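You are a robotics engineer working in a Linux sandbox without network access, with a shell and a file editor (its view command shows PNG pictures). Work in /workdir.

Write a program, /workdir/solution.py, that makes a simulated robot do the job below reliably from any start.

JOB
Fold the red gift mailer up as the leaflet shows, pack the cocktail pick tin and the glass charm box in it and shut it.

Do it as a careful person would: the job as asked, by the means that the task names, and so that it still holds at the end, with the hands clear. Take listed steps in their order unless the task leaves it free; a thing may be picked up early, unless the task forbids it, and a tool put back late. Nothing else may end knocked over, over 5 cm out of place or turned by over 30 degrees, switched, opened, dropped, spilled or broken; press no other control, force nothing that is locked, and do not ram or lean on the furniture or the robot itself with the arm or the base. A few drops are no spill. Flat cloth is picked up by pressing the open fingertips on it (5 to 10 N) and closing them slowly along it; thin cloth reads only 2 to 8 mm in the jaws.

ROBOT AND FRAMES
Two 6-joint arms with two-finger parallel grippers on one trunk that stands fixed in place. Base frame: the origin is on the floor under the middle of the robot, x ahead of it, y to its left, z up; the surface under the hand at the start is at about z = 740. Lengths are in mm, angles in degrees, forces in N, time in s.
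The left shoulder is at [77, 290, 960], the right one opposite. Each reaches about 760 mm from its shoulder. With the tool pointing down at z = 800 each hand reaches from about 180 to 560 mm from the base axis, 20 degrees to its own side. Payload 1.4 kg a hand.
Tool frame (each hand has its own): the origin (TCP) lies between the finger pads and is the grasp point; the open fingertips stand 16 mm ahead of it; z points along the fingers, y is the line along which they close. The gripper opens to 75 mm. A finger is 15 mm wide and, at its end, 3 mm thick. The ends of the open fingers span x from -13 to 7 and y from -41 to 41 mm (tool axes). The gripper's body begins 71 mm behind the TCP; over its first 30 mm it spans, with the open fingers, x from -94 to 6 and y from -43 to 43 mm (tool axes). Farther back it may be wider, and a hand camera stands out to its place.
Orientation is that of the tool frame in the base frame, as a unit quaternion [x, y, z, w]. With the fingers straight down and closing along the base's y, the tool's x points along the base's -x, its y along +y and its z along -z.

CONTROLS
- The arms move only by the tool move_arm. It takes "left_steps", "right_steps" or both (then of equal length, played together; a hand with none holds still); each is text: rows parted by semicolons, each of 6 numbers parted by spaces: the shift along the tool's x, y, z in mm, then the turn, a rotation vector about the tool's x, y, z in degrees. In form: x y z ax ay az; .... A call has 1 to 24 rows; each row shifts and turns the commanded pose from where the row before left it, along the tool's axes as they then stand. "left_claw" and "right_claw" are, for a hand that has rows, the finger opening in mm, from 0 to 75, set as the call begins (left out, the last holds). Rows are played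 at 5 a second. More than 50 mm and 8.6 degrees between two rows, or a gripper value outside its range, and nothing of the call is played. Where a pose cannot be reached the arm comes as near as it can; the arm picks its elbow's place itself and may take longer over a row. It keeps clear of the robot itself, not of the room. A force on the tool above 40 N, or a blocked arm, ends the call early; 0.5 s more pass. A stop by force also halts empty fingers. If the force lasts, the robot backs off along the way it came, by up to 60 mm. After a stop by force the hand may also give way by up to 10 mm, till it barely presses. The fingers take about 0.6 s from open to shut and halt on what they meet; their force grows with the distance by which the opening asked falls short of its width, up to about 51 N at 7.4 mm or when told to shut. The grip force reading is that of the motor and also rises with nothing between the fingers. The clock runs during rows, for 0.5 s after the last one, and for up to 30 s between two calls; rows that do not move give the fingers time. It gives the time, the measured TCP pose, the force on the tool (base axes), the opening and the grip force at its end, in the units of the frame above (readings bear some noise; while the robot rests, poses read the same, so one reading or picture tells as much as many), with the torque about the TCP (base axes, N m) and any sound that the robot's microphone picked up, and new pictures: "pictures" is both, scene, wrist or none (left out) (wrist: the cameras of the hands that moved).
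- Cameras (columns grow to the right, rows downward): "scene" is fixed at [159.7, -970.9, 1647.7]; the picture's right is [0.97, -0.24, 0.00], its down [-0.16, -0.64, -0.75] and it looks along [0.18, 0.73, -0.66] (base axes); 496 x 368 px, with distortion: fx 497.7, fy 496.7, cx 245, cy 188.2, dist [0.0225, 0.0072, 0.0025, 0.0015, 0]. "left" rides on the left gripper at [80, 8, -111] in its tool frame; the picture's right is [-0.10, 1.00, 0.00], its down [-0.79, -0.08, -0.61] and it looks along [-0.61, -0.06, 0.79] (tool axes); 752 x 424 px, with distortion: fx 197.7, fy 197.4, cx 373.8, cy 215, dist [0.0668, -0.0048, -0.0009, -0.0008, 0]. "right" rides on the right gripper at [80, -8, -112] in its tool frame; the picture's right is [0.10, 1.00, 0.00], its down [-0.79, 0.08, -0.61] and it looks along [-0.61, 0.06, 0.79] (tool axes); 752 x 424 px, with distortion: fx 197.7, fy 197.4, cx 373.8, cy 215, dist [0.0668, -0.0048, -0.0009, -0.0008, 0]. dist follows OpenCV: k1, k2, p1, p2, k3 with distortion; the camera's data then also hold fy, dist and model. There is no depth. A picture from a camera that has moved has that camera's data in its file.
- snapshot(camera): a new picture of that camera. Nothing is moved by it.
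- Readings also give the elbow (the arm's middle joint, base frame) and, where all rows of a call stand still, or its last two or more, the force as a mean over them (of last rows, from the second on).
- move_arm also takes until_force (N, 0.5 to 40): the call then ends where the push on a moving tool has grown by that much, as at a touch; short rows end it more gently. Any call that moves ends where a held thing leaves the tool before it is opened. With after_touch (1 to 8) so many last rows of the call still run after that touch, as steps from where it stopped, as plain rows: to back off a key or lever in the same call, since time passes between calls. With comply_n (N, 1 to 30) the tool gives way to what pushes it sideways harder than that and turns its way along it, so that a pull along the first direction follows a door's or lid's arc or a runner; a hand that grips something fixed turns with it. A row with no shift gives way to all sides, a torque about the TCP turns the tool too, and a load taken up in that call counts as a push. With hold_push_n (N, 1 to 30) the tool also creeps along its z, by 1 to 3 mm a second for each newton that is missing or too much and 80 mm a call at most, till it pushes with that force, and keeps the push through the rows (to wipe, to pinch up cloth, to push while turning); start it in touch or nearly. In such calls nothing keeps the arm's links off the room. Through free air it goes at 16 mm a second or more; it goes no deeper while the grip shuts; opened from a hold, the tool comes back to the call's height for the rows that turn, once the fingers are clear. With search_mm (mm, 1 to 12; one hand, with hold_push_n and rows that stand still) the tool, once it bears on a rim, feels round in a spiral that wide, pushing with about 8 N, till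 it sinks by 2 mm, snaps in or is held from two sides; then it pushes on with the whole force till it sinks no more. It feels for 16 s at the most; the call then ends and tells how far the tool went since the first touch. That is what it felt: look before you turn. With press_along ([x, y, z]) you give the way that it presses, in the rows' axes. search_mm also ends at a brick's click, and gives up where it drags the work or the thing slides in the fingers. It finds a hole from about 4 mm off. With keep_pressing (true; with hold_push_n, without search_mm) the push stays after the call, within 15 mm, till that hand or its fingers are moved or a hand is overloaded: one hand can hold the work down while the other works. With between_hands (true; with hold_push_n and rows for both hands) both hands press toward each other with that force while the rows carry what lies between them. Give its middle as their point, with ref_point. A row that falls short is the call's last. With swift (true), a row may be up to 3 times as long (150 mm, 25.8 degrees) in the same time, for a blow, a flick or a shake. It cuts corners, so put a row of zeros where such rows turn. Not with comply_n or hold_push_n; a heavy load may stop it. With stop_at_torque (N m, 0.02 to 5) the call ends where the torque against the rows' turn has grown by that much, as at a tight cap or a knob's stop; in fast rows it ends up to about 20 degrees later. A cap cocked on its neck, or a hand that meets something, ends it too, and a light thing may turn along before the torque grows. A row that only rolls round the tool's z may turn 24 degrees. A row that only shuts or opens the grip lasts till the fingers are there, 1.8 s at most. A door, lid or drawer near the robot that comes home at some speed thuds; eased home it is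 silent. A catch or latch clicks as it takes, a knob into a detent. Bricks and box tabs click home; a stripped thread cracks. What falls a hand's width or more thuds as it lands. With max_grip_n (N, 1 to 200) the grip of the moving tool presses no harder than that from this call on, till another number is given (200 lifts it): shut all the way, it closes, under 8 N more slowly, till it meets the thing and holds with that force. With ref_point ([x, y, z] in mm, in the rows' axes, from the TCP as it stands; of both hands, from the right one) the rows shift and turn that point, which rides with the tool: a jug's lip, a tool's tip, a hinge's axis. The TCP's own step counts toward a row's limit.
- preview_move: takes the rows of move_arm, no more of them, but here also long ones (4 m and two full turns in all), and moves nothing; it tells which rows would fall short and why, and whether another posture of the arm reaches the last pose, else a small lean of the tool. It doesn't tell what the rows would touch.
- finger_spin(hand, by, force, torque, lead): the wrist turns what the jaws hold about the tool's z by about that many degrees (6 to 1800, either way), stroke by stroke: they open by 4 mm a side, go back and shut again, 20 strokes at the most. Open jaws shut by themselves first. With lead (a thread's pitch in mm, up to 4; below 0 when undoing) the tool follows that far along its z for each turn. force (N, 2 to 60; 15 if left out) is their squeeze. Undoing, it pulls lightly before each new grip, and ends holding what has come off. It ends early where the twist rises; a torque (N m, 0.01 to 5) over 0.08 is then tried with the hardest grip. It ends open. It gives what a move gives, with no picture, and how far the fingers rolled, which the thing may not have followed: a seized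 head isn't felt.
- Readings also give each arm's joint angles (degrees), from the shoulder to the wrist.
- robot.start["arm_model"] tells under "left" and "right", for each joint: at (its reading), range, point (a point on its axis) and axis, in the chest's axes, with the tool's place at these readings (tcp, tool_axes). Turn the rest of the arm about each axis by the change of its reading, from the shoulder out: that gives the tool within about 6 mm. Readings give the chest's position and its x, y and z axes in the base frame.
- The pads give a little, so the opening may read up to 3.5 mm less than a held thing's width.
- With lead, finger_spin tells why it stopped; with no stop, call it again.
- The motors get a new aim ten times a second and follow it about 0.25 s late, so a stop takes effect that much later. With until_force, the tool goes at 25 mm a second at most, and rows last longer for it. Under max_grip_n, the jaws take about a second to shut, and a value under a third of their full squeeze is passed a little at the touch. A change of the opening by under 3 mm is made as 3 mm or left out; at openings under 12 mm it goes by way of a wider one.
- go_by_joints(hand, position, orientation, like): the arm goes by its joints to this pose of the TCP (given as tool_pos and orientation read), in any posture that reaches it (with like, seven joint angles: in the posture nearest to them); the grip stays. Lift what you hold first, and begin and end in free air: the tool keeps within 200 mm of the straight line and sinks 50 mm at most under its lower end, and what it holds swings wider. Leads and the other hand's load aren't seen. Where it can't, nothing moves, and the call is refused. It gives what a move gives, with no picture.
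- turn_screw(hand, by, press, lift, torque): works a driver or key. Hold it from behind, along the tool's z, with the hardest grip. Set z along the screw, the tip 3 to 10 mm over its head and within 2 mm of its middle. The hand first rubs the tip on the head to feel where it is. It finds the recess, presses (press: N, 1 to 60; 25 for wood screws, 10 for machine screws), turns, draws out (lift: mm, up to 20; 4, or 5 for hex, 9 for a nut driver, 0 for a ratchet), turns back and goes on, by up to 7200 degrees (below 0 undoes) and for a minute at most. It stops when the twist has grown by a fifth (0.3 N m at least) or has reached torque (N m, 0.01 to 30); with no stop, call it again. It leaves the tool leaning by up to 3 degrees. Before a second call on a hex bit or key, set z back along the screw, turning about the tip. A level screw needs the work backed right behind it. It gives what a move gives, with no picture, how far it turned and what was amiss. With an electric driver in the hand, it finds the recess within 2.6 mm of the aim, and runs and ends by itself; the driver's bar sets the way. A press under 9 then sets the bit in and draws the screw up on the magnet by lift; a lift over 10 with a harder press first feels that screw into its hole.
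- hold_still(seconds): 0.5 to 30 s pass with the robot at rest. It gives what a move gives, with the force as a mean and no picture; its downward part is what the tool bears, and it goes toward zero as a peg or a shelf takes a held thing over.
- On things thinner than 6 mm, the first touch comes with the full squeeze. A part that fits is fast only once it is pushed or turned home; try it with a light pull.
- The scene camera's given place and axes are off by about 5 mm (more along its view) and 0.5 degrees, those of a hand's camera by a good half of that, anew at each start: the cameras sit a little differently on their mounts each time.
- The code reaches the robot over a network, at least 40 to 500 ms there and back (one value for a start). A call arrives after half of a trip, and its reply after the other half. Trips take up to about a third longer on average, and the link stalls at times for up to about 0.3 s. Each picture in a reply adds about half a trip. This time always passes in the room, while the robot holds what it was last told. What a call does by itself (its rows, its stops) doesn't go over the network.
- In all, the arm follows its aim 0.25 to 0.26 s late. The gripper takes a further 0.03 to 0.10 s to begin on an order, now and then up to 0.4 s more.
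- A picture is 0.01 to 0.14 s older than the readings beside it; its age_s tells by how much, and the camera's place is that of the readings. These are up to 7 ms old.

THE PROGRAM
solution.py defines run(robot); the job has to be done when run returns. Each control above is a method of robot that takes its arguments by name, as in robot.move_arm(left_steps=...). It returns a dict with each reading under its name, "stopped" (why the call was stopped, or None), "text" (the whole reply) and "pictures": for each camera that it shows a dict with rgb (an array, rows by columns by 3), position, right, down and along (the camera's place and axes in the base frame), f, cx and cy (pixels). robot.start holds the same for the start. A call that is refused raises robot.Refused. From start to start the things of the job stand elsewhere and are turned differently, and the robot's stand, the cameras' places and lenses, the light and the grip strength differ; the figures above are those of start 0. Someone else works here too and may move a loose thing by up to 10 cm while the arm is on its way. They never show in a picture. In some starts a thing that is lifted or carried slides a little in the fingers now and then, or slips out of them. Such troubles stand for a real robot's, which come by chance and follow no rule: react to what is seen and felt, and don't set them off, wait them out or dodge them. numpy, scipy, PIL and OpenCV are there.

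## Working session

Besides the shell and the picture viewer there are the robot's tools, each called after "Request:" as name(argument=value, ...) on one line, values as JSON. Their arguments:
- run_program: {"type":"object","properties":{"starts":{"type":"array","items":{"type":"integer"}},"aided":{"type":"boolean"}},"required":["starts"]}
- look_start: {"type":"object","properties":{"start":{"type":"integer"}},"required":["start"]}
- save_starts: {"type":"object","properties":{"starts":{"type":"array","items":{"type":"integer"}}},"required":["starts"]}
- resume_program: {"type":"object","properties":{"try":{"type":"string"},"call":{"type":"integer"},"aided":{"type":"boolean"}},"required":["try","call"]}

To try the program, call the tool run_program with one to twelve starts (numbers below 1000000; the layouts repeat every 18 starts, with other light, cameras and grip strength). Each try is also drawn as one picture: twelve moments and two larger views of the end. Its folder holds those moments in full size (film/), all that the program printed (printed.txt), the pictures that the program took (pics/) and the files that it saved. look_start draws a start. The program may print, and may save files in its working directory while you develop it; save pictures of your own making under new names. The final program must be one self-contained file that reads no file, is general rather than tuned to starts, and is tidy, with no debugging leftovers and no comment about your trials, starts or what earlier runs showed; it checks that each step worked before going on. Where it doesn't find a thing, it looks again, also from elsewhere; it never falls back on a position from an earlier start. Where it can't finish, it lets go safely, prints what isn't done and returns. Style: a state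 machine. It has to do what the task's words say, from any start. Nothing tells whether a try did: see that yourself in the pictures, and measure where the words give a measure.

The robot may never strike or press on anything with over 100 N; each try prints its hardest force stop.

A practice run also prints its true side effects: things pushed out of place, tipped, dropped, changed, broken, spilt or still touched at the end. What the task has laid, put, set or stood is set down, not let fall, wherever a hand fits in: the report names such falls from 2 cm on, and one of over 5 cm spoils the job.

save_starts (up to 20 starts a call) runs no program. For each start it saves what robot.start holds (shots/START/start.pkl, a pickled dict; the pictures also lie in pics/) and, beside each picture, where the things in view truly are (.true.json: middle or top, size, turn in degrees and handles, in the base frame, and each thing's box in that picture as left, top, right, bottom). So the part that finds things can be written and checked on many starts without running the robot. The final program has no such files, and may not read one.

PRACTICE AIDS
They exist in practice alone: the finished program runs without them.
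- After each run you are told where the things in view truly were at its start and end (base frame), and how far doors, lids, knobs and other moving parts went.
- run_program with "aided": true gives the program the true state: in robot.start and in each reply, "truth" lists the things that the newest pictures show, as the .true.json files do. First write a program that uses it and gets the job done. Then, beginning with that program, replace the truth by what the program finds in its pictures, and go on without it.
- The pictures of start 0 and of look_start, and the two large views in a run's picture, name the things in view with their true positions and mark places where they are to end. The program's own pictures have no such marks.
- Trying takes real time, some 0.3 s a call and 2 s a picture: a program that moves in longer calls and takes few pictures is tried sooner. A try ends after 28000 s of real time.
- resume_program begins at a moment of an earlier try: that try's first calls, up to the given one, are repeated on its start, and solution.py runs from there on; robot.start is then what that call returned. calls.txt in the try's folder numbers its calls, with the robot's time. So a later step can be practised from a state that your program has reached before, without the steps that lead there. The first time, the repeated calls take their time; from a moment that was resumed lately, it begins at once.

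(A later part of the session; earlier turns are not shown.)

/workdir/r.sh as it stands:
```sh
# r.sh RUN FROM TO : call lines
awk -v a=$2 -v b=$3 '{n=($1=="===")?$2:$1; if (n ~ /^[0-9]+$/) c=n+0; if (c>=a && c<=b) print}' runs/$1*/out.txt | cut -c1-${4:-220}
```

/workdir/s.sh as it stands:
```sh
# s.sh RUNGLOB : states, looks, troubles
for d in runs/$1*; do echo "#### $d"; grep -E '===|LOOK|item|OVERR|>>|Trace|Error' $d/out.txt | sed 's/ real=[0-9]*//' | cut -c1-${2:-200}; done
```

Request:
run_program(starts=[3,10,13,1,5,7], aided=true)

```text
start 3: the program ran to its end; ended at 633 s after 295 calls; force stops 0; side effects: none; picture: runs/083_start3/film.png
truly, at the start (base frame, mm): red gift mailer middle [371.0, 92.0, 741.0], turned -125.0 degrees; cocktail pick tin middle [424.0, 456.0, 749.0], turned -92.0 degrees; red gift mailer inside top [374.0, 89.0, 743.0], turned -125.0 degrees; glass charm box middle [438.0, -262.0, 750.0], turned -17.0 degrees; red gift mailer left front ear middle [366.0, 236.0, 741.0], turned to -0.0 degrees (shut 90.0, open 0.0); red gift mailer right lid wing middle [454.0, -95.0, 741.0], turned to 0.0 degrees (shut 90.0, open 0.0); red gift mailer left inner wall middle [482.0, 251.0, 741.0], turned to 0.0 degrees (shut 90.0, open 0.0)
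truly, at the end (base frame, mm): red gift mailer middle [414.0, 6.0, 741.0], turned -91.0 degrees; cocktail pick tin middle [424.0, 456.0, 749.0], turned -92.0 degrees; red gift mailer inside top [418.0, 6.0, 743.0], turned -91.0 degrees; glass charm box middle [410.0, -344.0, 750.0], turned 91.0 degrees; red gift mailer right inner wall middle [411.0, -180.0, 782.0], turned to 1.1 degrees (shut 90.0, open 0.0); red gift mailer right wall top middle [412.0, -149.0, 767.0], turned to 1.0 degrees (shut 90.0, open 0.0); red gift mailer left inner wall middle [416.0, 200.0, 742.0], turned to 0.4 degrees (shut 90.0, open 0.0); red gift mailer right lid wing middle [508.0, -101.0, 853.0], turned to 1.2 degrees (shut 90.0, open 0.0); red gift mailer left wall top middle [415.0, 165.0, 742.0], turned to -0.1 degrees (shut 90.0, open 0.0); red gift mailer left lid wing middle [511.0, 110.0, 853.0], turned to 1.1 degrees (shut 90.0, open 0.0); red gift mailer right outer wall middle [412.0, -117.0, 754.0], turned to 22.7 degrees (shut 90.0, open 0.0); red gift mailer left front ear middle [374.0, 98.0, 777.0], turned to 85.7 degrees (shut 90.0, open 0.0); red gift mailer right front ear middle [372.0, -85.0, 777.0], turned to 86.3 degrees (shut 90.0, open 0.0); red gift mailer left outer wall middle [415.0, 131.0, 742.0], turned to 0.4 degrees (shut 90.0, open 0.0); red gift mailer right back ear middle [455.0, -84.0, 778.0], turned to 91.5 degrees (shut 90.0, open 0.0); red gift mailer left back ear middle [458.0, 95.0, 778.0], turned to 88.9 degrees (shut 90.0, open 0.0)
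truly, parts that move: red gift mailer left front ear turns from 90 (shut) to 0 (open) degrees: -0 at the start, -13.9 to 148.2 on the way, 85.7 at the end; red gift mailer right lid wing turns from 90 (shut) to 0 (open) degrees: 0 at the start, 0 to 6.9 on the way, 1.2 at the end; red gift mailer left inner wall turns from 90 (shut) to 0 (open) degrees: 0 at the start, 0 to 0.5 on the way, 0.4 at the end; red gift mailer right back ear turns from 90 (shut) to 0 (open) degrees: 0 at the start, -16.2 to 155.8 on the way, 91.5 at the end; red gift mailer right inner wall turns from 90 (shut) to 0 (open) degrees: 0 at the start, 0 to 6.8 on the way, 1.1 at the end; red gift mailer left wall top turns from 90 (shut) to 0 (open) degrees: 0 at the start, -0.4 to 0.3 on the way, -0.1 at the end; red gift mailer left outer wall turns from 90 (shut) to 0 (open) degrees: -0 at the start, -0.7 to 2.1 on the way, 0.4 at the end; red gift mailer right wall top turns from 90 (shut) to 0 (open) degrees: 0 at the start, -0.3 to 7.7 on the way, 1 at the end
lift_outer_walls: the fingers missed the front wall
lift_outer_walls: the fingers missed the front wall
lift_outer_walls: the fingers missed the front wall
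lift_outer_walls: the fingers missed the front wall
Not done: could not lift the left outer wall (state lift_outer_walls; the steps after it are not done either).

start 10: the program ran to its end; ended at 967 s after 478 calls; force stops 0; side effects: none; picture: runs/083_start10/film.png
truly, at the start (base frame, mm): red gift mailer middle [364.0, 6.0, 741.0], turned -83.0 degrees; cocktail pick tin middle [413.0, 258.0, 749.0], turned -40.0 degrees; red gift mailer inside top [368.0, 6.0, 743.0], turned -83.0 degrees; glass charm box middle [423.0, -311.0, 750.0], turned -116.0 degrees; red gift mailer left wall top middle [344.0, 165.0, 741.0], turned to 0.0 degrees (shut 90.0, open 0.0); red gift mailer left inner wall middle [340.0, 199.0, 741.0], turned to 0.0 degrees (shut 90.0, open 0.0); red gift mailer right front ear middle [293.0, -119.0, 741.0], turned to -0.0 degrees (shut 90.0, open 0.0); red gift mailer left outer wall middle [349.0, 130.0, 741.0], turned to -0.0 degrees (shut 90.0, open 0.0); red gift mailer right outer wall middle [380.0, -118.0, 741.0], turned to -0.0 degrees (shut 90.0, open 0.0); red gift mailer right wall top middle [384.0, -153.0, 741.0], turned to 0.0 degrees (shut 90.0, open 0.0); red gift mailer right inner wall middle [389.0, -187.0, 741.0], turned to 0.0 degrees (shut 90.0, open 0.0); red gift mailer left back ear middle [436.0, 131.0, 741.0], turned to 0.0 degrees (shut 90.0, open 0.0); red gift mailer left front ear middle [264.0, 109.0, 741.0], turned to -0.0 degrees (shut 90.0, open 0.0); red gift mailer front wall middle [277.0, -5.0, 741.0], turned to 0.0 degrees (shut 90.0, open 0.0); red gift mailer right back ear middle [465.0, -97.0, 741.0], turned to 0.0 degrees (shut 90.0, open 0.0); red gift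 mailer left lid wing middle [525.0, 132.0, 741.0], turned to 0.0 degrees (shut 90.0, open 0.0)
truly, at the end (base frame, mm): red gift mailer right wall top middle [413.0, -81.0, 805.0], turned to 80.5 degrees (shut 90.0, open 0.0); red gift mailer left wall top middle [396.0, 98.0, 805.0], turned to 82.8 degrees (shut 90.0, open 0.0); red gift mailer right outer wall middle [413.0, -85.0, 773.0], turned to 89.6 degrees (shut 90.0, open 0.0); red gift mailer left outer wall middle [396.0, 102.0, 773.0], turned to 89.6 degrees (shut 90.0, open 0.0); red gift mailer right inner wall middle [412.0, -77.0, 775.0], turned to 98.8 degrees (shut 90.0, open 0.0); red gift mailer right lid wing middle [413.0, -73.0, 779.0], turned to 89.0 degrees (shut 90.0, open 0.0); red gift mailer left inner wall middle [397.0, 95.0, 774.0], turned to 96.5 degrees (shut 90.0, open 0.0); red gift mailer lid middle [405.0, 9.0, 802.0], turned to 91.5 degrees (shut 90.0, open 0.0); red gift mailer front wall middle [348.0, 4.0, 773.0], turned to 89.3 degrees (shut 90.0, open 0.0)
truly, parts that move: red gift mailer left wall top turns from 90 (shut) to 0 (open) degrees: 0 at the start, -0.5 to 99.5 on the way, 82.8 at the end; red gift mailer left inner wall turns from 90 (shut) to 0 (open) degrees: 0 at the start, 0 to 110.3 on the way, 96.5 at the end; red gift mailer right front ear turns from 90 (shut) to 0 (open) degrees: -0 at the start, -21.4 to 149.3 on the way, 89.5 at the end; red gift mailer left outer wall turns from 90 (shut) to 0 (open) degrees: -0 at the start, -2.5 to 90.4 on the way, 89.6 at the end; red gift mailer right outer wall turns from 90 (shut) to 0 (open) degrees: -0 at the start, -2.7 to 90.4 on the way, 89.6 at the end; red gift mailer right wall top turns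 from 90 (shut) to 0 (open) degrees: 0 at the start, -0.4 to 98.4 on the way, 80.5 at the end; red gift mailer right inner wall turns from 90 (shut) to 0 (open) degrees: 0 at the start, 0 to 110.5 on the way, 98.8 at the end; red gift mailer left back ear turns from 90 (shut) to 0 (open) degrees: 0 at the start, -23.1 to 149.9 on the way, 89.5 at the end
The mailer is folded, packed and shut.

start 13: the program ran to its end; ended at 1125 s after 561 calls; force stops 0; side effects: none; picture: runs/083_start13/film.png
truly, at the start (base frame, mm): red gift mailer middle [347.0, -16.0, 741.0], turned -71.0 degrees; cocktail pick tin middle [508.0, 275.0, 749.0], turned 148.0 degrees; red gift mailer inside top [350.0, -15.0, 743.0], turned -71.0 degrees; glass charm box middle [484.0, -308.0, 750.0], turned 47.0 degrees; red gift mailer left outer wall middle [306.0, 102.0, 741.0], turned to -0.0 degrees (shut 90.0, open 0.0); red gift mailer left wall top middle [295.0, 135.0, 741.0], turned to 0.0 degrees (shut 90.0, open 0.0); red gift mailer right front ear middle [302.0, -153.0, 741.0], turned to -0.0 degrees (shut 90.0, open 0.0); red gift mailer left inner wall middle [284.0, 168.0, 741.0], turned to 0.0 degrees (shut 90.0, open 0.0); red gift mailer right outer wall middle [387.0, -134.0, 741.0], turned to -0.0 degrees (shut 90.0, open 0.0); red gift mailer left back ear middle [391.0, 121.0, 741.0], turned to 0.0 degrees (shut 90.0, open 0.0); red gift mailer front wall middle [263.0, -44.0, 741.0], turned to 0.0 degrees (shut 90.0, open 0.0); red gift mailer right wall top middle [398.0, -167.0, 741.0], turned to 0.0 degrees (shut 90.0, open 0.0); red gift mailer left front ear middle [227.0, 65.0, 741.0], turned to -0.0 degrees (shut 90.0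, open 0.0); red gift mailer right inner wall middle [409.0, -200.0, 741.0], turned to 0.0 degrees (shut 90.0, open 0.0); red gift mailer right back ear middle [466.0, -97.0, 741.0], turned to 0.0 degrees (shut 90.0, open 0.0); red gift mailer back wall middle [430.0, 12.0, 741.0], turned to -0.0 degrees (shut 90.0, open 0.0)
truly, at the end (base frame, mm): red gift mailer middle [375.0, -16.0, 741.0], turned -81.0 degrees; glass charm box middle [384.0, -12.0, 771.0], turned 97.0 degrees; red gift mailer right wall top middle [388.0, -105.0, 805.0], turned to 81.4 degrees (shut 90.0, open 0.0); red gift mailer right lid wing middle [382.0, -98.0, 801.0], turned to 88.6 degrees (shut 90.0, open 0.0); red gift mailer left wall top middle [361.0, 73.0, 805.0], turned to 80.7 degrees (shut 90.0, open 0.0); red gift mailer right outer wall middle [388.0, -108.0, 773.0], turned to 89.6 degrees (shut 90.0, open 0.0); red gift mailer left lid wing middle [358.0, 65.0, 801.0], turned to 88.6 degrees (shut 90.0, open 0.0); red gift mailer left outer wall middle [361.0, 77.0, 773.0], turned to 89.6 degrees (shut 90.0, open 0.0); red gift mailer tuck flap middle [302.0, -27.0, 829.0], turned to 44.0 degrees (shut 90.0, open 0.0); red gift mailer lid middle [378.0, -15.0, 823.0], turned to 69.6 degrees (shut 90.0, open 0.0); red gift mailer front wall middle [319.0, -24.0, 773.0], turned to 90.8 degrees (shut 90.0, open 0.0)
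truly, parts that move: red gift mailer left outer wall turns from 90 (shut) to 0 (open) degrees: -0 at the start, -1 to 90.4 on the way, 89.6 at the end; red gift mailer left wall top turns from 90 (shut) to 0 (open) degrees: 0 at the start, -0.3 to 99.2 on the way, 80.7 at the end; red gift mailer right front ear turns from 90 (shut) to 0 (open) degrees: -0 at the start, -13.9 to 148.6 on the way, 89.5 at the end; red gift mailer left inner wall turns from 90 (shut) to 0 (open) degrees: 0 at the start, 0 to 110.2 on the way, 98.6 at the end; red gift mailer right outer wall turns from 90 (shut) to 0 (open) degrees: -0 at the start, -0 to 90.4 on the way, 89.6 at the end; red gift mailer left back ear turns from 90 (shut) to 0 (open) degrees: 0 at the start, -13.6 to 157.8 on the way, 89.5 at the end; red gift mailer front wall turns from 90 (shut) to 0 (open) degrees: 0 at the start, 0 to 141.6 on the way, 90.8 at the end; red gift mailer right wall top turns from 90 (shut) to 0 (open) degrees: 0 at the start, -0.4 to 97.1 on the way, 81.4 at the end
Not done: could not shut the lid (state shut_lid; the steps after it are not done either).

start 1: the program ran to its end; ended at 141 s after 61 calls; force stops 0; side effects: none; picture: runs/083_start1/film.png
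truly, at the start (base frame, mm): red gift mailer middle [310.0, 40.0, 741.0], turned -70.0 degrees; cocktail pick tin middle [410.0, 389.0, 749.0], turned 1.0 degrees; red gift mailer inside top [314.0, 41.0, 743.0], turned -70.0 degrees; glass charm box middle [392.0, -275.0, 750.0], turned -96.0 degrees; red gift mailer right front ear middle [268.0, -98.0, 741.0], turned to -0.0 degrees (shut 90.0, open 0.0); red gift mailer front wall middle [228.0, 10.0, 741.0], turned to 0.0 degrees (shut 90.0, open 0.0); red gift mailer right outer wall middle [353.0, -77.0, 741.0], turned to -0.0 degrees (shut 90.0, open 0.0); red gift mailer right wall top middle [365.0, -110.0, 741.0], turned to 0.0 degrees (shut 90.0, open 0.0); red gift mailer right inner wall middle [377.0, -142.0, 741.0], turned to 0.0 degrees (shut 90.0, open 0.0); red gift mailer left wall top middle [255.0, 190.0, 741.0], turned to 0.0 degrees (shut 90.0, open 0.0); red gift mailer left outer wall middle [267.0, 157.0, 741.0], turned to -0.0 degrees (shut 90.0, open 0.0); red gift mailer right back ear middle [431.0, -38.0, 741.0], turned to 0.0 degrees (shut 90.0, open 0.0); red gift mailer left inner wall middle [244.0, 222.0, 741.0], turned to 0.0 degrees (shut 90.0, open 0.0); red gift mailer left back ear middle [352.0, 178.0, 741.0], turned to 0.0 degrees (shut 90.0, open 0.0); red gift mailer back wall middle [393.0, 70.0, 741.0], turned to -0.0 degrees (shut 90.0, open 0.0); red gift mailer left front ear middle [189.0, 118.0, 741.0], turned to -0.0 degrees (shut 90.0, open 0.0)
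truly, at the end (base frame, mm): red gift mailer middle [283.0, 5.0, 742.0], turned -87.0 degrees; cocktail pick tin middle [410.0, 389.0, 749.0], turned 1.0 degrees; red gift mailer inside top [287.0, 5.0, 743.0], turned -87.0 degrees; glass charm box middle [406.0, -350.0, 750.0], turned -92.0 degrees; red gift mailer left inner wall middle [271.0, 199.0, 742.0], turned to 0.0 degrees (shut 90.0, open 0.0); red gift mailer right inner wall middle [294.0, -189.0, 742.0], turned to -0.0 degrees (shut 90.0, open 0.0); red gift mailer left wall top middle [273.0, 165.0, 742.0], turned to 0.0 degrees (shut 90.0, open 0.0); red gift mailer right wall top middle [292.0, -154.0, 742.0], turned to 0.2 degrees (shut 90.0, open 0.0); red gift mailer left outer wall middle [275.0, 130.0, 742.0], turned to 0.0 degrees (shut 90.0, open 0.0); red gift mailer right outer wall middle [290.0, -120.0, 742.0], turned to -0.0 degrees (shut 90.0, open 0.0); red gift mailer left back ear middle [362.0, 125.0, 742.0], turned to 0.0 degrees (shut 90.0, open 0.0); red gift mailer right front ear middle [203.0, -115.0, 742.0], turned to 0.0 degrees (shut 90.0, open 0.0); red gift mailer right back ear middle [376.0, -104.0, 742.0], turned to 0.0 degrees (shut 90.0, open 0.0); red gift mailer left front ear middle [189.0, 115.0, 742.0], turned to 0.0 degrees (shut 90.0, open 0.0); red gift mailer left lid wing middle [451.0, 121.0, 742.0], turned to 0.0 degrees (shut 90.0, open 0.0); red gift mailer right lid wing middle [463.0, -90.0, 742.0], turned to 0.0 degrees (shut 90.0, open 0.0)
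truly, parts that move: red gift mailer right front ear turns from 90 (shut) to 0 (open) degrees: -0 at the start, -0 to -0 on the way, 0 at the end; red gift mailer front wall turns from 90 (shut) to 0 (open) degrees: 0 at the start, 0 to 0 on the way, 0 at the end; red gift mailer right outer wall turns from 90 (shut) to 0 (open) degrees: -0 at the start, -0 to -0 on the way, -0 at the end; red gift mailer right wall top turns from 90 (shut) to 0 (open) degrees: 0 at the start, 0 to 0.2 on the way, 0.2 at the end; red gift mailer right inner wall turns from 90 (shut) to 0 (open) degrees: 0 at the start, 0 to 0 on the way, -0 at the end; red gift mailer left wall top turns from 90 (shut) to 0 (open) degrees: 0 at the start, 0 to 0 on the way, 0 at the end; red gift mailer left outer wall turns from 90 (shut) to 0 (open) degrees: -0 at the start, -0 to -0 on the way, 0 at the end; red gift mailer right back ear turns from 90 (shut) to 0 (open) degrees: 0 at the start, 0 to 0 on the way, 0 at the end
Not done: could not calibrate the arms (state calibrate; the steps after it are not done either).

start 5: the program ran to its end; ended at 500 s after 236 calls; force stops 0; side effects: none; picture: runs/083_start5/film.png
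truly, at the start (base frame, mm): red gift mailer middle [307.0, 21.0, 741.0], turned -86.0 degrees; cocktail pick tin middle [403.0, 249.0, 749.0], turned 23.0 degrees; red gift mailer inside top [311.0, 21.0, 743.0], turned -86.0 degrees; glass charm box middle [314.0, -351.0, 750.0], turned -1.0 degrees; red gift mailer right inner wall middle [321.0, -173.0, 741.0], turned to 0.0 degrees (shut 90.0, open 0.0); red gift mailer right wall top middle [318.0, -138.0, 741.0], turned to 0.0 degrees (shut 90.0, open 0.0); red gift mailer right outer wall middle [316.0, -104.0, 741.0], turned to -0.0 degrees (shut 90.0, open 0.0); red gift mailer right back ear middle [402.0, -88.0, 741.0], turned to 0.0 degrees (shut 90.0, open 0.0); red gift mailer right front ear middle [229.0, -100.0, 741.0], turned to -0.0 degrees (shut 90.0, open 0.0); red gift mailer left outer wall middle [298.0, 146.0, 741.0], turned to -0.0 degrees (shut 90.0, open 0.0); red gift mailer left wall top middle [296.0, 180.0, 741.0], turned to 0.0 degrees (shut 90.0, open 0.0); red gift mailer right lid wing middle [489.0, -72.0, 741.0], turned to 0.0 degrees (shut 90.0, open 0.0); red gift mailer left inner wall middle [293.0, 215.0, 741.0], turned to 0.0 degrees (shut 90.0, open 0.0); red gift mailer left back ear middle [385.0, 142.0, 741.0], turned to 0.0 degrees (shut 90.0, open 0.0); red gift mailer left front ear middle [212.0, 130.0, 741.0], turned to -0.0 degrees (shut 90.0, open 0.0); red gift mailer back wall middle [395.0, 27.0, 741.0], turned to -0.0 degrees (shut 90.0, open 0.0)
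truly, at the end (base frame, mm): red gift mailer middle [416.0, 6.0, 741.0], turned -90.0 degrees; cocktail pick tin middle [406.0, 349.0, 749.0], turned -91.0 degrees; red gift mailer inside top [420.0, 6.0, 743.0], turned -90.0 degrees; glass charm box middle [314.0, -351.0, 750.0], turned -1.0 degrees; red gift mailer right inner wall middle [414.0, -188.0, 742.0], turned to -0.0 degrees (shut 90.0, open 0.0); red gift mailer right wall top middle [414.0, -154.0, 742.0], turned to 0.2 degrees (shut 90.0, open 0.0); red gift mailer left inner wall middle [417.0, 200.0, 742.0], turned to 0.0 degrees (shut 90.0, open 0.0); red gift mailer left lid wing middle [517.0, 110.0, 851.0], turned to 1.2 degrees (shut 90.0, open 0.0); red gift mailer right front ear middle [354.0, -109.0, 771.0], turned to -1.0 degrees (shut 90.0, open 0.0); red gift mailer right lid wing middle [516.0, -100.0, 851.0], turned to 1.3 degrees (shut 90.0, open 0.0); red gift mailer left wall top middle [417.0, 166.0, 742.0], turned to 0.2 degrees (shut 90.0, open 0.0); red gift mailer left front ear middle [356.0, 121.0, 771.0], turned to -1.0 degrees (shut 90.0, open 0.0); red gift mailer right outer wall middle [415.0, -119.0, 742.0], turned to 0.0 degrees (shut 90.0, open 0.0); red gift mailer right back ear middle [460.0, -84.0, 779.0], turned to 91.8 degrees (shut 90.0, open 0.0); red gift mailer left outer wall middle [417.0, 131.0, 742.0], turned to 0.0 degrees (shut 90.0, open 0.0); red gift mailer left back ear middle [461.0, 95.0, 779.0], turned to 91.5 degrees (shut 90.0, open 0.0)
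truly, parts that move: red gift mailer right inner wall turns from 90 (shut) to 0 (open) degrees: 0 at the start, 0 to 0 on the way, -0 at the end; red gift mailer right wall top turns from 90 (shut) to 0 (open) degrees: 0 at the start, 0 to 0.2 on the way, 0.2 at the end; red gift mailer right outer wall turns from 90 (shut) to 0 (open) degrees: -0 at the start, -0 to 0.6 on the way, 0 at the end; red gift mailer right back ear turns from 90 (shut) to 0 (open) degrees: 0 at the start, -10.5 to 155.8 on the way, 91.8 at the end; red gift mailer right front ear turns from 90 (shut) to 0 (open) degrees: -0 at the start, -8.3 to -0 on the way, -1 at the end; red gift mailer left outer wall turns from 90 (shut) to 0 (open) degrees: -0 at the start, -0 to 0.3 on the way, 0 at the end; red gift mailer left wall top turns from 90 (shut) to 0 (open) degrees: 0 at the start, -0.1 to 0.3 on the way, 0.2 at the end; red gift mailer right lid wing turns from 90 (shut) to 0 (open) degrees: 0 at the start, 0 to 7.8 on the way, 1.3 at the end
fold_ears: a pose was out of reach
withdrawing: a pose was out of reach
withdrawing: a pose was out of reach
withdrawing: a pose was out of reach
fold_ears: a pose was out of reach
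withdrawing: a pose was out of reach
withdrawing: a pose was out of reach
withdrawing: a pose was out of reach
fold_ears: a pose was out of reach
withdrawing: a pose was out of reach
withdrawing: a pose was out of reach
withdrawing: a pose was out of reach
Not done: could not fold the right front ear in (state fold_ears; the steps after it are not done either).

start 7: the program ran to its end; ended at 217 s after 115 calls; force stops 0; side effects: none; picture: runs/083_start7/film.png
truly, at the start (base frame, mm): red gift mailer middle [379.0, 107.0, 741.0], turned -51.0 degrees; cocktail pick tin middle [495.0, 467.0, 749.0], turned 14.0 degrees; red gift mailer inside top [382.0, 110.0, 743.0], turned -51.0 degrees; glass charm box middle [486.0, -268.0, 750.0], turned -95.0 degrees; red gift mailer left outer wall middle [300.0, 205.0, 741.0], turned to -0.0 degrees (shut 90.0, open 0.0); red gift mailer left back ear middle [374.0, 251.0, 741.0], turned to 0.0 degrees (shut 90.0, open 0.0); red gift mailer left wall top middle [278.0, 232.0, 741.0], turned to 0.0 degrees (shut 90.0, open 0.0); red gift mailer left inner wall middle [257.0, 259.0, 741.0], turned to 0.0 degrees (shut 90.0, open 0.0); red gift mailer left front ear middle [239.0, 143.0, 741.0], turned to -0.0 degrees (shut 90.0, open 0.0); red gift mailer back wall middle [447.0, 163.0, 741.0], turned to -0.0 degrees (shut 90.0, open 0.0); red gift mailer left lid wing middle [449.0, 299.0, 741.0], turned to 0.0 degrees (shut 90.0, open 0.0); red gift mailer front wall middle [310.0, 52.0, 741.0], turned to 0.0 degrees (shut 90.0, open 0.0); red gift mailer lid middle [514.0, 217.0, 741.0], turned to -0.0 degrees (shut 90.0, open 0.0); red gift mailer right back ear middle [518.0,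 72.0, 741.0], turned to 0.0 degrees (shut 90.0, open 0.0); red gift mailer right outer wall middle [457.0, 10.0, 741.0], turned to -0.0 degrees (shut 90.0, open 0.0); red gift mailer tuck flap middle [579.0, 269.0, 741.0], turned to -0.0 degrees (shut 90.0, open 0.0)
truly, at the end (base frame, mm): red gift mailer middle [281.0, 3.0, 742.0], turned -89.0 degrees; cocktail pick tin middle [399.0, 414.0, 749.0], turned -89.0 degrees; red gift mailer inside top [285.0, 4.0, 743.0], turned -89.0 degrees; glass charm box middle [397.0, -349.0, 750.0], turned -89.0 degrees; red gift mailer right inner wall middle [284.0, -191.0, 742.0], turned to -0.0 degrees (shut 90.0, open 0.0); red gift mailer left inner wall middle [277.0, 198.0, 742.0], turned to 0.0 degrees (shut 90.0, open 0.0); red gift mailer right wall top middle [284.0, -156.0, 742.0], turned to 0.1 degrees (shut 90.0, open 0.0); red gift mailer left wall top middle [278.0, 163.0, 742.0], turned to 0.0 degrees (shut 90.0, open 0.0); red gift mailer right outer wall middle [283.0, -121.0, 742.0], turned to 0.0 degrees (shut 90.0, open 0.0); red gift mailer left outer wall middle [279.0, 128.0, 742.0], turned to 0.0 degrees (shut 90.0, open 0.0); red gift mailer right back ear middle [370.0, -110.0, 741.0], turned to -0.0 degrees (shut 90.0, open 0.0); red gift mailer right front ear middle [196.0, -113.0, 742.0], turned to 0.0 degrees (shut 90.0, open 0.0); red gift mailer left back ear middle [365.0, 120.0, 741.0], turned to -0.0 degrees (shut 90.0, open 0.0); red gift mailer left front ear middle [192.0, 117.0, 742.0], turned to 0.0 degrees (shut 90.0, open 0.0); red gift mailer right lid wing middle [458.0, -99.0, 742.0], turned to 0.0 degrees (shut 90.0, open 0.0); red gift mailer left lid wing middle [454.0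, 112.0, 742.0], turned to 0.0 degrees (shut 90.0, open 0.0)
truly, parts that move: red gift mailer left outer wall turns from 90 (shut) to 0 (open) degrees: -0 at the start, -0 to -0 on the way, 0 at the end; red gift mailer left back ear turns from 90 (shut) to 0 (open) degrees: 0 at the start, 0 to 0 on the way, -0 at the end; red gift mailer left wall top turns from 90 (shut) to 0 (open) degrees: 0 at the start, 0 to 0 on the way, 0 at the end; red gift mailer left inner wall turns from 90 (shut) to 0 (open) degrees: 0 at the start, 0 to 0 on the way, 0 at the end; red gift mailer left front ear turns from 90 (shut) to 0 (open) degrees: -0 at the start, -0 to -0 on the way, 0 at the end; red gift mailer back wall turns from 90 (shut) to 0 (open) degrees: -0 at the start, -0 to -0 on the way, -0 at the end; red gift mailer left lid wing turns from 90 (shut) to 0 (open) degrees: 0 at the start, 0 to 0 on the way, 0 at the end; red gift mailer front wall turns from 90 (shut) to 0 (open) degrees: 0 at the start, 0 to 0 on the way, 0 at the end
Not done: could not move the cocktail pick tin aside (state lift_back_wall; the steps after it are not done either).
```

```bash
cd /workdir; sh s.sh 083_start1/ 2>/dev/null | head -0; for s in 1 7; do echo "## $s"; grep -E '===|LOOK|item|OVERR|>>|Trace|Error|sight|calibration' runs/083_start$s/out.txt | sed 's/ real=[0-9]*//' | cut -c1-170; done
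```

```text
## 1
=== 0 find_blank t=0 [380.   0. -90.] 
  sight left 1.00 [12.6  9.7  7.9] [ 0.8  2.6 -1. ]
  sight right 1.00 [13.4 -2.4 -3.4] [-1.7  1.1  0.8]
  sight left 1.00 [12.7  5.1  1.9] [-1.2  1.2 -0.7]
  sight right 0.99 [15.3  5.3  0.6] [0.8 0.8 0.8]
calibration [-0.5  0.1 -0.4  2.9 -0.6 -1.9  0.1  1.3  0.2 -0.1 -0.  -0.1] [ 0.1  0.2  0.4  1.6 -0.5 -0.8 -1.4  0.7  3.1  0.3 -0.5 -0.1] [-17.3  -2.3  -0.2] [1.2 3.  1.2 2
  LOOK True err [-12.1   0.    0.2]  
  OVERRIDE place
=== 2 calibrate t=5 [310.  40. -70.] 
  item glass charm box [ 379.5 -276.   -94. ] err [-12.5  -1. ] 2
  LOOK True err [-12.1   0.1   0.2]  
  OVERRIDE place
=== 15 calibrate t=29 [310.  40. -70.] 
  LOOK True err [-13.    0.5   0.5]  
  OVERRIDE place
=== 23 calibrate t=45 [283.   5. -87.] 
  sight left 0.94 [11.7  1.3 -0.5] [-0.2 -0.2 -0.8]
  sight left 0.96 [11.5 -1.9  1.2] [ 0.3 -0.1 -0.5]
  sight left 1.00 [10.6  0.4  0.8] [ 0.2  0.1 -0.7]
  sight left 0.99 [10.8 -0.5 -0.9] [ 0.3 -0.1 -0.4]
  sight right 0.91 [11.1 -4.7 -0.8] [ 0.2 -0.1 -0.7]
  sight right 0.97 [ 9.  -3.6  2.1] [-0.6 -0.2 -0.8]
  sight right 0.97 [13.1 -3.7 -1.2] [-0.1 -0.1 -1. ]
  sight right 0.98 [10.4 -2.  -0.8] [-0.1 -0.1 -0.5]
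  LOOK True err [-13.2   0.5   0.5]  
  OVERRIDE place
=== 35 calibrate t=76 [283.   5. -87.] 
  sight left 0.96 [11.1  0.9  0.1] [-0.2 -0.1 -0.6]
  sight left 0.97 [11.2 -2.1  1.8] [ 0.3 -0.1 -0.4]
  sight left 0.99 [10.7 -0.3  0.6] [ 0.3  0.1 -0.6]
  sight left 0.98 [10.2 -1.4 -1. ] [ 0.3 -0.  -0.5]
  sight right 0.94 [10.9 -5.1 -1.1] [ 0.3 -0.2 -0.7]
  sight right 0.99 [ 9.3 -2.7  2.7] [-0.6 -0.4 -0.7]
  sight right 0.99 [12.9 -4.1 -0.8] [-0.1 -0.1 -1. ]
  sight right 0.95 [10.4 -2.  -1.1] [-0.2 -0.1 -0.5]
  LOOK True err [-13.1   0.6   0.5]  
  OVERRIDE place
=== 47 calibrate t=107 [283.   5. -87.] 
  sight left 0.96 [11.5  0.9  0. ] [-0.1 -0.2 -0.7]
  sight left 0.96 [11.3 -2.1  1.6] [ 0.3 -0.1 -0.5]
  sight left 0.99 [10.7  0.1  0.9] [ 0.3  0.1 -0.6]
  sight left 0.99 [10.5 -1.2 -0.8] [ 0.3  0.  -0.4]
  sight right 0.94 [11.2 -4.9 -0.1] [ 0.2 -0.  -0.8]
  sight right 0.99 [ 9.  -3.   2.4] [-0.6 -0.4 -0.8]
  sight right 0.98 [12.9 -3.6 -1.3] [-0.2 -0.1 -1. ]
  sight right 0.95 [10.3 -2.  -1.1] [-0.2 -0.1 -0.5]
  LOOK True err [-13.1   0.5   0.5]  
  OVERRIDE place
=== 59 calibrate t=138 [283.   5. -87.] 
## 7
=== 0 find_blank t=0 [380.   0. -90.] 
  sight left 0.98 [-11.5  -1.   -7.4] [-0.5 -2.3 -1.9]
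  sight right 0.99 [-13.9   1.   -0.6] [ 0.7 -2.2 -0.3]
  sight left 0.99 [-8.1 -3.6 -9.8] [-0.  -3.8 -1.8]
  sight right 0.98 [-11.9   0.2  -0.8] [ 1.3 -2.  -0.4]
calibration [ 0.6 -1.3  1.9 -2.9 -0.6 -1.4 -0.1 -0.2  2.3 -0.2 -0.3  0. ] [-0.3 -1.1  0.6 -1.2 -1.2 -0.2  0.4  0.4 -0.  -0.  -0.1 -0. ] [10.6  0.6  0.1] [2.  1.3 2.  1.3]
  LOOK True err [-0.3 -0.8 -0.5]  
=== 2 calibrate t=5 [378.7 106.2 -51.5] 
  item cocktail pick tin [495.  465.5  13. ] err [ 0.  -1.5] -1
  LOOK True err [-0.3 -0.7 -0.4]  
=== 14 calibrate t=29 [378.7 106.3 -51.4] 
  item cocktail pick tin [401.  407.5  90. ] err [ 4.  -5.5] 0
  LOOK True err [-0.3 -0.6 -0.4]  
=== 28 calibrate t=53 [378.7 106.4 -51.4] 
  item cocktail pick tin [401.  407.5  90. ] err [ 3.  -5.5] -1
  LOOK True err [-0.3 -0.6 -0.4]  
=== 42 calibrate t=77 [378.7 106.4 -51.4] 
  item cocktail pick tin [397.  411.5  90. ] err [ 3.  -5.5] -1
  LOOK True err [-0.3 -0.6 -0.4]  
=== 54 calibrate t=100 [378.7 106.4 -51.4] 
  item glass charm box [ 486.5 -268.   -96. ] err [0.5 0. ] -1
  LOOK True err [-0.4 -0.5 -0.4]  
=== 68 calibrate t=123 [378.6 106.5 -51.4] 
  item cocktail pick tin [403.5 409.5  90. ] err [ 4.5 -5.5] -1
  LOOK True err [-0.3 -0.5 -0.4]  
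=== 81 calibrate t=146 [378.7 106.5 -51.4] 
  LOOK True err [-1.1 -0.8 -0.5]  
=== 92 calibrate t=167 [292.9  10.2 -83.5] 
  LOOK True err [-1.  -0.  -0.2]  
=== 101 calibrate t=183 [280.    3.  -89.2] 
  sight left 0.92 [ 0.1  1.1 -3.8] [ 0.4 -0.3 -0.1]
  sight left 0.96 [-3.7 -2.8  1.6] [ 1.6 -0.6  0.5]
  sight left 0.99 [ 2.9  1.7 -4.8] [ 0.8 -0.6  0.1]
  sight left 0.95 [ 3.4 -2.3 -2.9] [ 1.1 -0.6  0.4]
  sight right 0.91 [-0.4 -1.5 -5.2] [ 0.1 -0.   0. ]
  sight right 0.97 [-4.3  2.4 -1.6] [-0.7 -0.2 -0.2]
  sight right 0.99 [ 0.2 -2.2 -5.5] [-0.1 -0.2 -0.2]
  sight right 0.99 [-0.9  1.3 -2.8] [-0.3 -0.2 -0.2]
  sight left 0.99 [ 2.1 -0.9  2.1] [ 0.1  0.  -0.2]
  sight right 1.00 [ 1.5  0.3 -1.1] [-0.   0.   0.3]
calibration [ 0.2 -0.5  0.7 -2.1  0.1 -1.8 -1.5 -1.6  4.8 -0.  -0.5  0.2] [-0.4 -0.4  0.3 -1.5 -1.  -0.2 -1.9  1.3  0.6 -0.1 -0.2 -0.1] [ 4.1  1.  -0. ] [2.4 3.2 3.3 1.2 
  LOOK True err [ 2.9  1.  -0.3]  
=== 113 lift_back_wall t=213 [283.9   4.  -89.3] 
```

```bash
cd /workdir; grep -E '===|LOOK|item|OVERR|>>|Trace|Error|calibration' runs/083_start3/out.txt | sed 's/ real=[0-9]*//' | cut -c1-150 | tail -42; sh r.sh 083_start3 238 268 150
```

```text
=== 33 calibrate t=60 [278.1   5.7 -92.7] 
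calibration [ 1.  -0.4  0.7 -1.6 -1.2  2.7 -1.9 -0.3  1.5 -0.2 -0.8 -0. ] [-1.1 -0.2  0.9  1.3  1.2 -0.2 -1.4 -0.1  0.   0.  -0.   0. ] [ 3.2 -2.3 -0.
  LOOK True err [-4.8 -8.3 -1. ]  
=== 45 lift_back_wall t=88 [281.2   3.7 -93. ] 
  LOOK True err [-4.9 -8.3 -1.1]  
=== 74 lift_back_wall t=134 [281.1   3.7 -93.1] bw=30
=== 74 crease_back_wall t=134 [281.1   3.7 -93.1] bw=30
  LOOK True err [-5.3 -9.1 -1.2]  
=== 82 crease_back_wall t=149 [345.7  -1.1 -91.2] bw=27
  LOOK True err [-6.  -9.2 -1.3]  
=== 106 crease_back_wall t=208 [341.   -1.2 -92.3] bw=142
  LOOK True err [-5.6 -9.7 -1.7] lbe=0/-4 rbe=0/-4 
=== 125 crease_back_wall t=261 [339.4  -0.7 -92.7] bw=144 lbe=-4 rbe=-4
=== 125 lift_front_wall t=261 [339.4  -0.7 -92.7] bw=144 lbe=-4 rbe=-4
  LOOK True err [ -5.5 -11.   -1.5] lbe=0/-4 rbe=0/-4 
=== 136 lift_front_wall t=278 [386.5   1.  -90.5] bw=144 lbe=-4 rbe=-4
  LOOK True err [ -9.1 -10.6  -1.5] lbe=0/-4 rbe=0/-4 base 21/21
  LOOK True err [ -6.6 -10.6  -1.1] lbe=0/-4 rbe=0/-4 
=== 152 lift_front_wall t=316 [391.4   4.4 -91.1] fw=44 bw=67 lbe=-4 rbe=-4
=== 152 crease_front_wall t=316 [391.4   4.4 -91.1] fw=44 bw=67 lbe=-4 rbe=-4
  LOOK True err [ -6.2 -10.5  -1.1] lbe=0/-4 rbe=0/-4 
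=== 177 crease_front_wall t=374 [391.8   4.5 -91.1] fw=84 bw=67 lbe=-4 rbe=-4
=== 177 fold_ears t=374 [391.8   4.5 -91.1] fw=84 bw=67 lbe=-4 rbe=-4
  LOOK True err [ -6.2 -10.5  -1.1] lbe=0/-4 rbe=97/92 
=== 196 fold_ears t=416 [391.8   4.5 -91.1] fw=84 bw=69 lbe=-4 rbe=92
  LOOK True err [ -6.  -10.2  -1.1] rbe=97/92 
=== 215 fold_ears t=458 [392.    4.8 -91.1] fw=84 bw=69 lbe=89 rbe=92
  LOOK True err [ -6.1 -10.2  -0.9] rbe=97/92 
=== 231 fold_ears t=495 [391.9   4.8 -90.9] fw=85 bw=69 lbe=89 rfe=86 rbe=92
  LOOK True err [ -6.3 -10.2  -1.1] lfe=81/86 rbe=97/92 
=== 246 fold_ears t=531 [394.7   3.8 -92.1] fw=85 bw=66 lfe=86 lbe=89 rfe=86 rbe=92
=== 246 lift_outer_walls t=531 [394.7   3.8 -92.1] fw=85 bw=66 lfe=86 lbe=89 rfe=86 rbe=92
  LOOK True err [ -5.9 -10.9  -1.2] lfe=81/86 rbe=97/92 
=== 263 lift_outer_walls t=565 [409.1  -4.9 -91.2] fw=85 bw=70 lfe=86 lbe=89 rfe=86 rbe=92 row=23
  LOOK True err [ -6.6 -11.4  -1.6] lfe=81/86 rbe=97/92 
=== 271 lift_outer_walls t=582 [408.4  -5.4 -91.6] fw=78 bw=70 lfe=86 lbe=89 rfe=86 rbe=92 row=23
  LOOK True err [ -4.7 -11.7  -0.7] lfe=81/86 rbe=97/92 
=== 279 lift_outer_walls t=599 [409.3  -5.7 -91.7] fw=75 bw=71 lfe=86 lbe=89 rfe=86 rbe=92 row=23
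  LOOK True err [ -4.9 -11.7  -0.8] lfe=81/86 rbe=97/92 
=== 286 lift_outer_walls t=614 [409.1  -5.7 -91.8] fw=74 bw=71 lfe=86 lbe=89 rfe=86 rbe=92 row=23
  LOOK True err [ -5.1 -11.8  -0.8] lfe=81/86 rbe=97/92 
=== 293 lift_outer_walls t=630 [408.9  -5.8 -91.8] fw=74 bw=71 lfe=86 lbe=89 rfe=86 rbe=92 row=23
238 fold_front_ear:1037 L(-124 -51 37)e(-2 -2 1)o36 lfe=2 M(-10 6 y1)
239 fold_front_ear:1038 L(-123 -42 35)e(-4 -7 0)o7 fw=92 lfe=22 M(-10 6 y1)
240 fold_front_ear:1039 L(-56 -34 36)e(5 1 2)o3 bw=66 lfe=148 row=-6 riw=3 M(-9 8 y1 t1)
241 wait:679<fold_front_ear:1040 L(-57 -34 36)e(5 1 2)o3 R(162 -9 5)e(1 -1 0)o39 M(-9 8 y1 t1)
242 fold_front_ear:1041 L(-91 -13 34)e(0 5 2)o3 lfe=87 row=0 M(-9 9 y0)
243 claw:638<fold_front_ear:1042 L(-92 -16 33)e(-1 3 0)o24 fw=85 M(-9 9 y0)
244 fold_front_ear:1043 L(-164 -29 103)e(1 1 -2)o24 M(-9 9 y0)
245 lift:676<fold_front_ear:1044 R(161 -4 98)e(-1 5 3)o40 M(-9 9 y0)
246 stand_by:783 L(-244 -35 151)e(-2 -1 1)o75 R(250 -21 150)e(2 5 0)o75 M(-9 9 y0)
  LOOK True err [ -6.3 -10.2  -1.1] lfe=81/86 rbe=97/92 
=== 246 fold_ears t=531 real=605 [394.7   3.8 -92.1] fw=85 bw=66 lfe=86 lbe=89 rfe=86 rbe=92
=== 246 lift_outer_walls t=531 real=605 [394.7   3.8 -92.1] fw=85 bw=66 lfe=86 lbe=89 rfe=86 rbe=92
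247 pinch_front_wall:1050 L(-73 -38 98)e(1 -1 -1)o36 M(-10 6 y1)
248 pinch_front_wall:1052 L(-63 -43 72)e(1 -1 0)o36 M(-10 6 y1)
249 pinch_front_wall:1053 L(-54 -60 41)e(-2 -11 4)o36 fw=54 M(2 24 y-3 t10)
250 claw:638<pinch_front_wall:1054 L(-46 -40 40)e(6 9 4)o4 fw=92 bw=70 M(2 24 y2)
251 reach_under_side:1095 R(247 -23 30)e(2 2 0)o0 M(3 24 y2)
252 reach_under_side:1097 L(-45 -33 78)e(0 -2 0)o3 fw=76 M(3 25 y1 t18)
253 reach_under_side:1098 R(239 -24 9)e(-1 1 -1)o0 M(3 25 y1 t18)
254 reach_under_side:1099 R(218 -21 4)e(8 4 -4)o0 fw=79 row=3 M(-7 26 y2 t15)
255 reach_under_side:1100 L(-55 -49 41)e(-9 8 1)o3 R(213 -20 13)e(6 2 -3)o0 fw=88 row=7 rwt=6 riw=6 M(-10 20 y4)
256 hold_by_front_wall:1062 L(-55 -49 41)e(-10 8 0)o3 M(-10 20 y4)
257 hold_by_front_wall:1063 L(-54 -49 42)e(-8 8 1)o3 M(-10 20 y4)
258 crease_outer_wall:1106 R(148 0 96)e(-3 0 3)o0 row=56 M(-10 20 y4)
259 crease_outer_wall:1107 R(258 -21 112)e(3 4 2)o0 rwt=1 riw=1 M(-10 20 y4)
260 release_front_wall:1067 L(-55 -45 46)e(0 4 4)o3 row=24 M(-3 20 y2 t3)
261 claw:638<release_front_wall:1068 L(-55 -45 46)e(-1 4 4)o24 fw=85 M(-3 20 y2)
262 release_front_wall:1069 L(-153 -56 125)e(-3 -1 0)o24 M(-3 20 y2)
263 stand_by:783 L(-244 -39 150)e(-2 0 0)o75 R(247 -16 155)e(0 5 5)o75 M(-3 20 y2)
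  LOOK True err [ -5.9 -10.9  -1.2] lfe=81/86 rbe=97/92 
=== 263 lift_outer_walls t=565 real=672 [409.1  -4.9 -91.2] fw=85 bw=70 lfe=86 lbe=89 rfe=86 rbe=92 row=23
264 pinch_front_wall:1050 R(69 -28 99)e(-5 3 1)o36 M(-11 6 y1)
265 pinch_front_wall:1052 R(61 -38 71)e(-3 0 0)o36 M(-11 6 y1)
266 pinch_front_wall:1052 R(62 -38 70)e(-2 0 -1)o36 M(-11 6 y1)
267 pinch_front_wall:1053 R(51 -45 39)e(-1 3 3)o36 fw=78 M(-11 6 y1)
268 claw:638<pinch_front_wall:1054 R(51 -47 35)e(-1 0 -1)o0 M(-11 6 y1)
```

```bash
cd /workdir; grep -E '===|LOOK|item|OVERR|Trace|Error|calibration' runs/083_start5/out.txt | sed 's/ real=[0-9]*//' | cut -c1-150 | tail -32; sh r.sh 083_start5 198 218 330
```

```text
  LOOK True err [-10.8   0.6   0.1]  
=== 64 lift_back_wall t=119 [280.2   4.6 -88.9] bw=30
=== 64 crease_back_wall t=119 [280.2   4.6 -88.9] bw=30
  LOOK True err [-10.4  -0.1   0. ]  
=== 72 crease_back_wall t=134 [342.6   0.9 -90. ] bw=27
  LOOK True err [-11.9   0.5  -0.1]  
=== 95 crease_back_wall t=193 [329.1   3.5 -93.1] bw=140
  LOOK True err [-11.6   0.1   0.4]  
=== 102 crease_back_wall t=207 [347.4   1.1 -91.6] bw=140
  LOOK True err [-11.9   0.5  -0.1]  
=== 122 crease_back_wall t=262 [337.1   2.5 -94.1] bw=141
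=== 122 lift_front_wall t=262 [337.1   2.5 -94.1] bw=141
  LOOK True err [-11.6   0.7  -0.2]  
=== 130 lift_front_wall t=277 [387.4  -0.3 -91.2] bw=141
  LOOK True err [-15.8   0.6  -0.1]  base 22/22
  LOOK True err [-12.3   0.8  -0.3]  
  OVERRIDE place
=== 147 lift_front_wall t=316 [398.  -1. -91.] fw=44 bw=68
=== 147 crease_front_wall t=316 [398.  -1. -91.] fw=44 bw=68
  LOOK True err [-9.4  0.   0.5]  
=== 172 crease_front_wall t=376 [405.6   6.  -90.5] fw=83 bw=68
=== 172 fold_ears t=376 [405.6   6.  -90.5] fw=83 bw=68
  LOOK True err [-9.4  0.6 -0.5]  
=== 191 fold_ears t=419 [405.6   6.6 -90.5] fw=83 bw=67 rbe=92
  LOOK True err [-10.4   0.4  -0.4]  
=== 210 fold_ears t=462 [405.6   6.4 -90.4] fw=83 bw=68 lbe=92 rbe=92
  LOOK True err [-10.    0.5  -0.3] rfe=83/-1 
=== 218 fold_ears t=473 [406.    6.5 -90.3] fw=83 bw=68 lbe=92 rbe=92
  LOOK True err [-10.4   0.2  -0.4] rfe=83/-1 
=== 226 fold_ears t=485 [405.6   6.2 -90.4] fw=83 bw=68 lbe=92 rbe=92
  LOOK True err [-10.7   0.4  -0.4] rfe=83/-1 
=== 234 fold_ears t=497 [405.3   6.4 -90.4] fw=83 bw=68 lbe=92 rbe=92
198 fold_back_ear:1010 L(-131 76 12)e(0 1 0)o0 M(0 9 y1)
199 fold_back_ear:1011 L(-112 23 23)e(2 0 2)o0 bw=79 lbe=62 M(0 9 y1)
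200 fold_back_ear:1012 L(-137 53 21)e(0 2 5)o0 lbe=29 M(0 9 y1)
201 fold_back_ear:1017 L(-121 36 23)e(3 -3 3)o0 bw=82 lbe=55 M(0 9 y1)
202 fold_back_ear:1017 L(-108 27 27)e(4 1 4)o0 lbe=76 M(0 9 y1)
203 fold_back_ear:1017 L(-93 23 28)e(3 3 4)o0 lbe=96 M(0 9 y1)
204 fold_back_ear:1017 L(-72 28 34)e(6 4 7)o0 bw=72 lbe=125 M(0 9 y1)
205 fold_back_ear:1017 L(-59 35 33)e(7 5 7)o0 bw=69 lbe=143 M(0 9 y1)
206 fold_back_ear:1017 L(-53 44 33)e(6 8 9)o0 lbe=155 M(0 9 y1)
207 wait:679<fold_back_ear:1018 L(-53 44 33)e(7 8 9)o0 R(39 8 5)e(-1 2 0)o0 M(0 9 y1)
208 fold_back_ear:1019 L(-201 -7 113)e(-1 3 3)o0 lbe=92 M(0 9 y1)
209 lift:676<fold_back_ear:1021 R(37 10 97)e(-2 1 1)o0 M(0 10 y1)
210 stand_by:783 L(-245 -34 152)e(-3 4 2)o75 R(251 -32 151)e(3 1 1)o74 M(0 10 y1)
  LOOK True err [-10.4   0.4  -0.4]  
=== 210 fold_ears t=462 real=531 [405.6   6.4 -90.4] fw=83 bw=68 lbe=92 rbe=92
211 fold_front_ear:1033 L(-222 -21 128)e(-47 -16 88)o40 R(194 -31 120)e(71 -29 63)o36 M(0 10 y0) >> ['right hand out of reach, approached as far as the arm can: row 6 (row 6: joint 4 at its end (1 is at the shoulder); short by 11.0 mm and 6.0 degrees)']
212 withdraw:794 L(-221 -21 126)e(1 0 -2)o60 R(195 -30 119)e(1 1 -1)o56 M(0 10 y0)
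213 withdraw:802 L(-231 -18 148)e(10 3 -12)o60 R(195 -29 119)e(-9 -17 -35)o56 M(0 10 y0) >> ['right hand out of reach, approached as far as the arm can: row 1 (row 1: joint 4 at its end (1 is at the shoulder); short by 20.0 mm and 0.0 degrees)']
214 withdraw:794 L(-234 -13 159)e(-3 5 11)o75 R(198 -28 118)e(3 1 -1)o74 M(0 10 y0)
215 withdraw:802 L(-243 -11 175)e(10 4 -19)o75 R(198 -28 118)e(-8 -18 -35)o74 M(0 10 y0) >> ['right hand out of reach, approached as far as the arm can: row 1 (row 1: joint 4 at its end (1 is at the shoulder); short by 21.0 mm and 0.0 degrees)']
216 withdraw:794 L(-246 -7 186)e(-4 4 11)o75 R(201 -27 118)e(3 2 -1)o74 M(0 10 y0)
217 withdraw:802 L(-255 -7 201)e(11 2 -20)o75 R(202 -25 118)e(-7 -16 -35)o74 M(0 10 y0) >> ['right hand out of reach, approached as far as the arm can: row 1 (row 1: joint 4 at its end (1 is at the shoulder); short by 19.0 mm and 0.0 degrees)']
218 stand_by:783 L(-245 -36 158)e(-3 2 8)o75 R(253 -35 150)e(5 -1 0)o74 M(0 10 y0)
  LOOK True err [-10.    0.5  -0.3] rfe=83/-1 
=== 218 fold_ears t=473 real=540 [406.    6.5 -90.3] fw=83 bw=68 lbe=92 rbe=92
```

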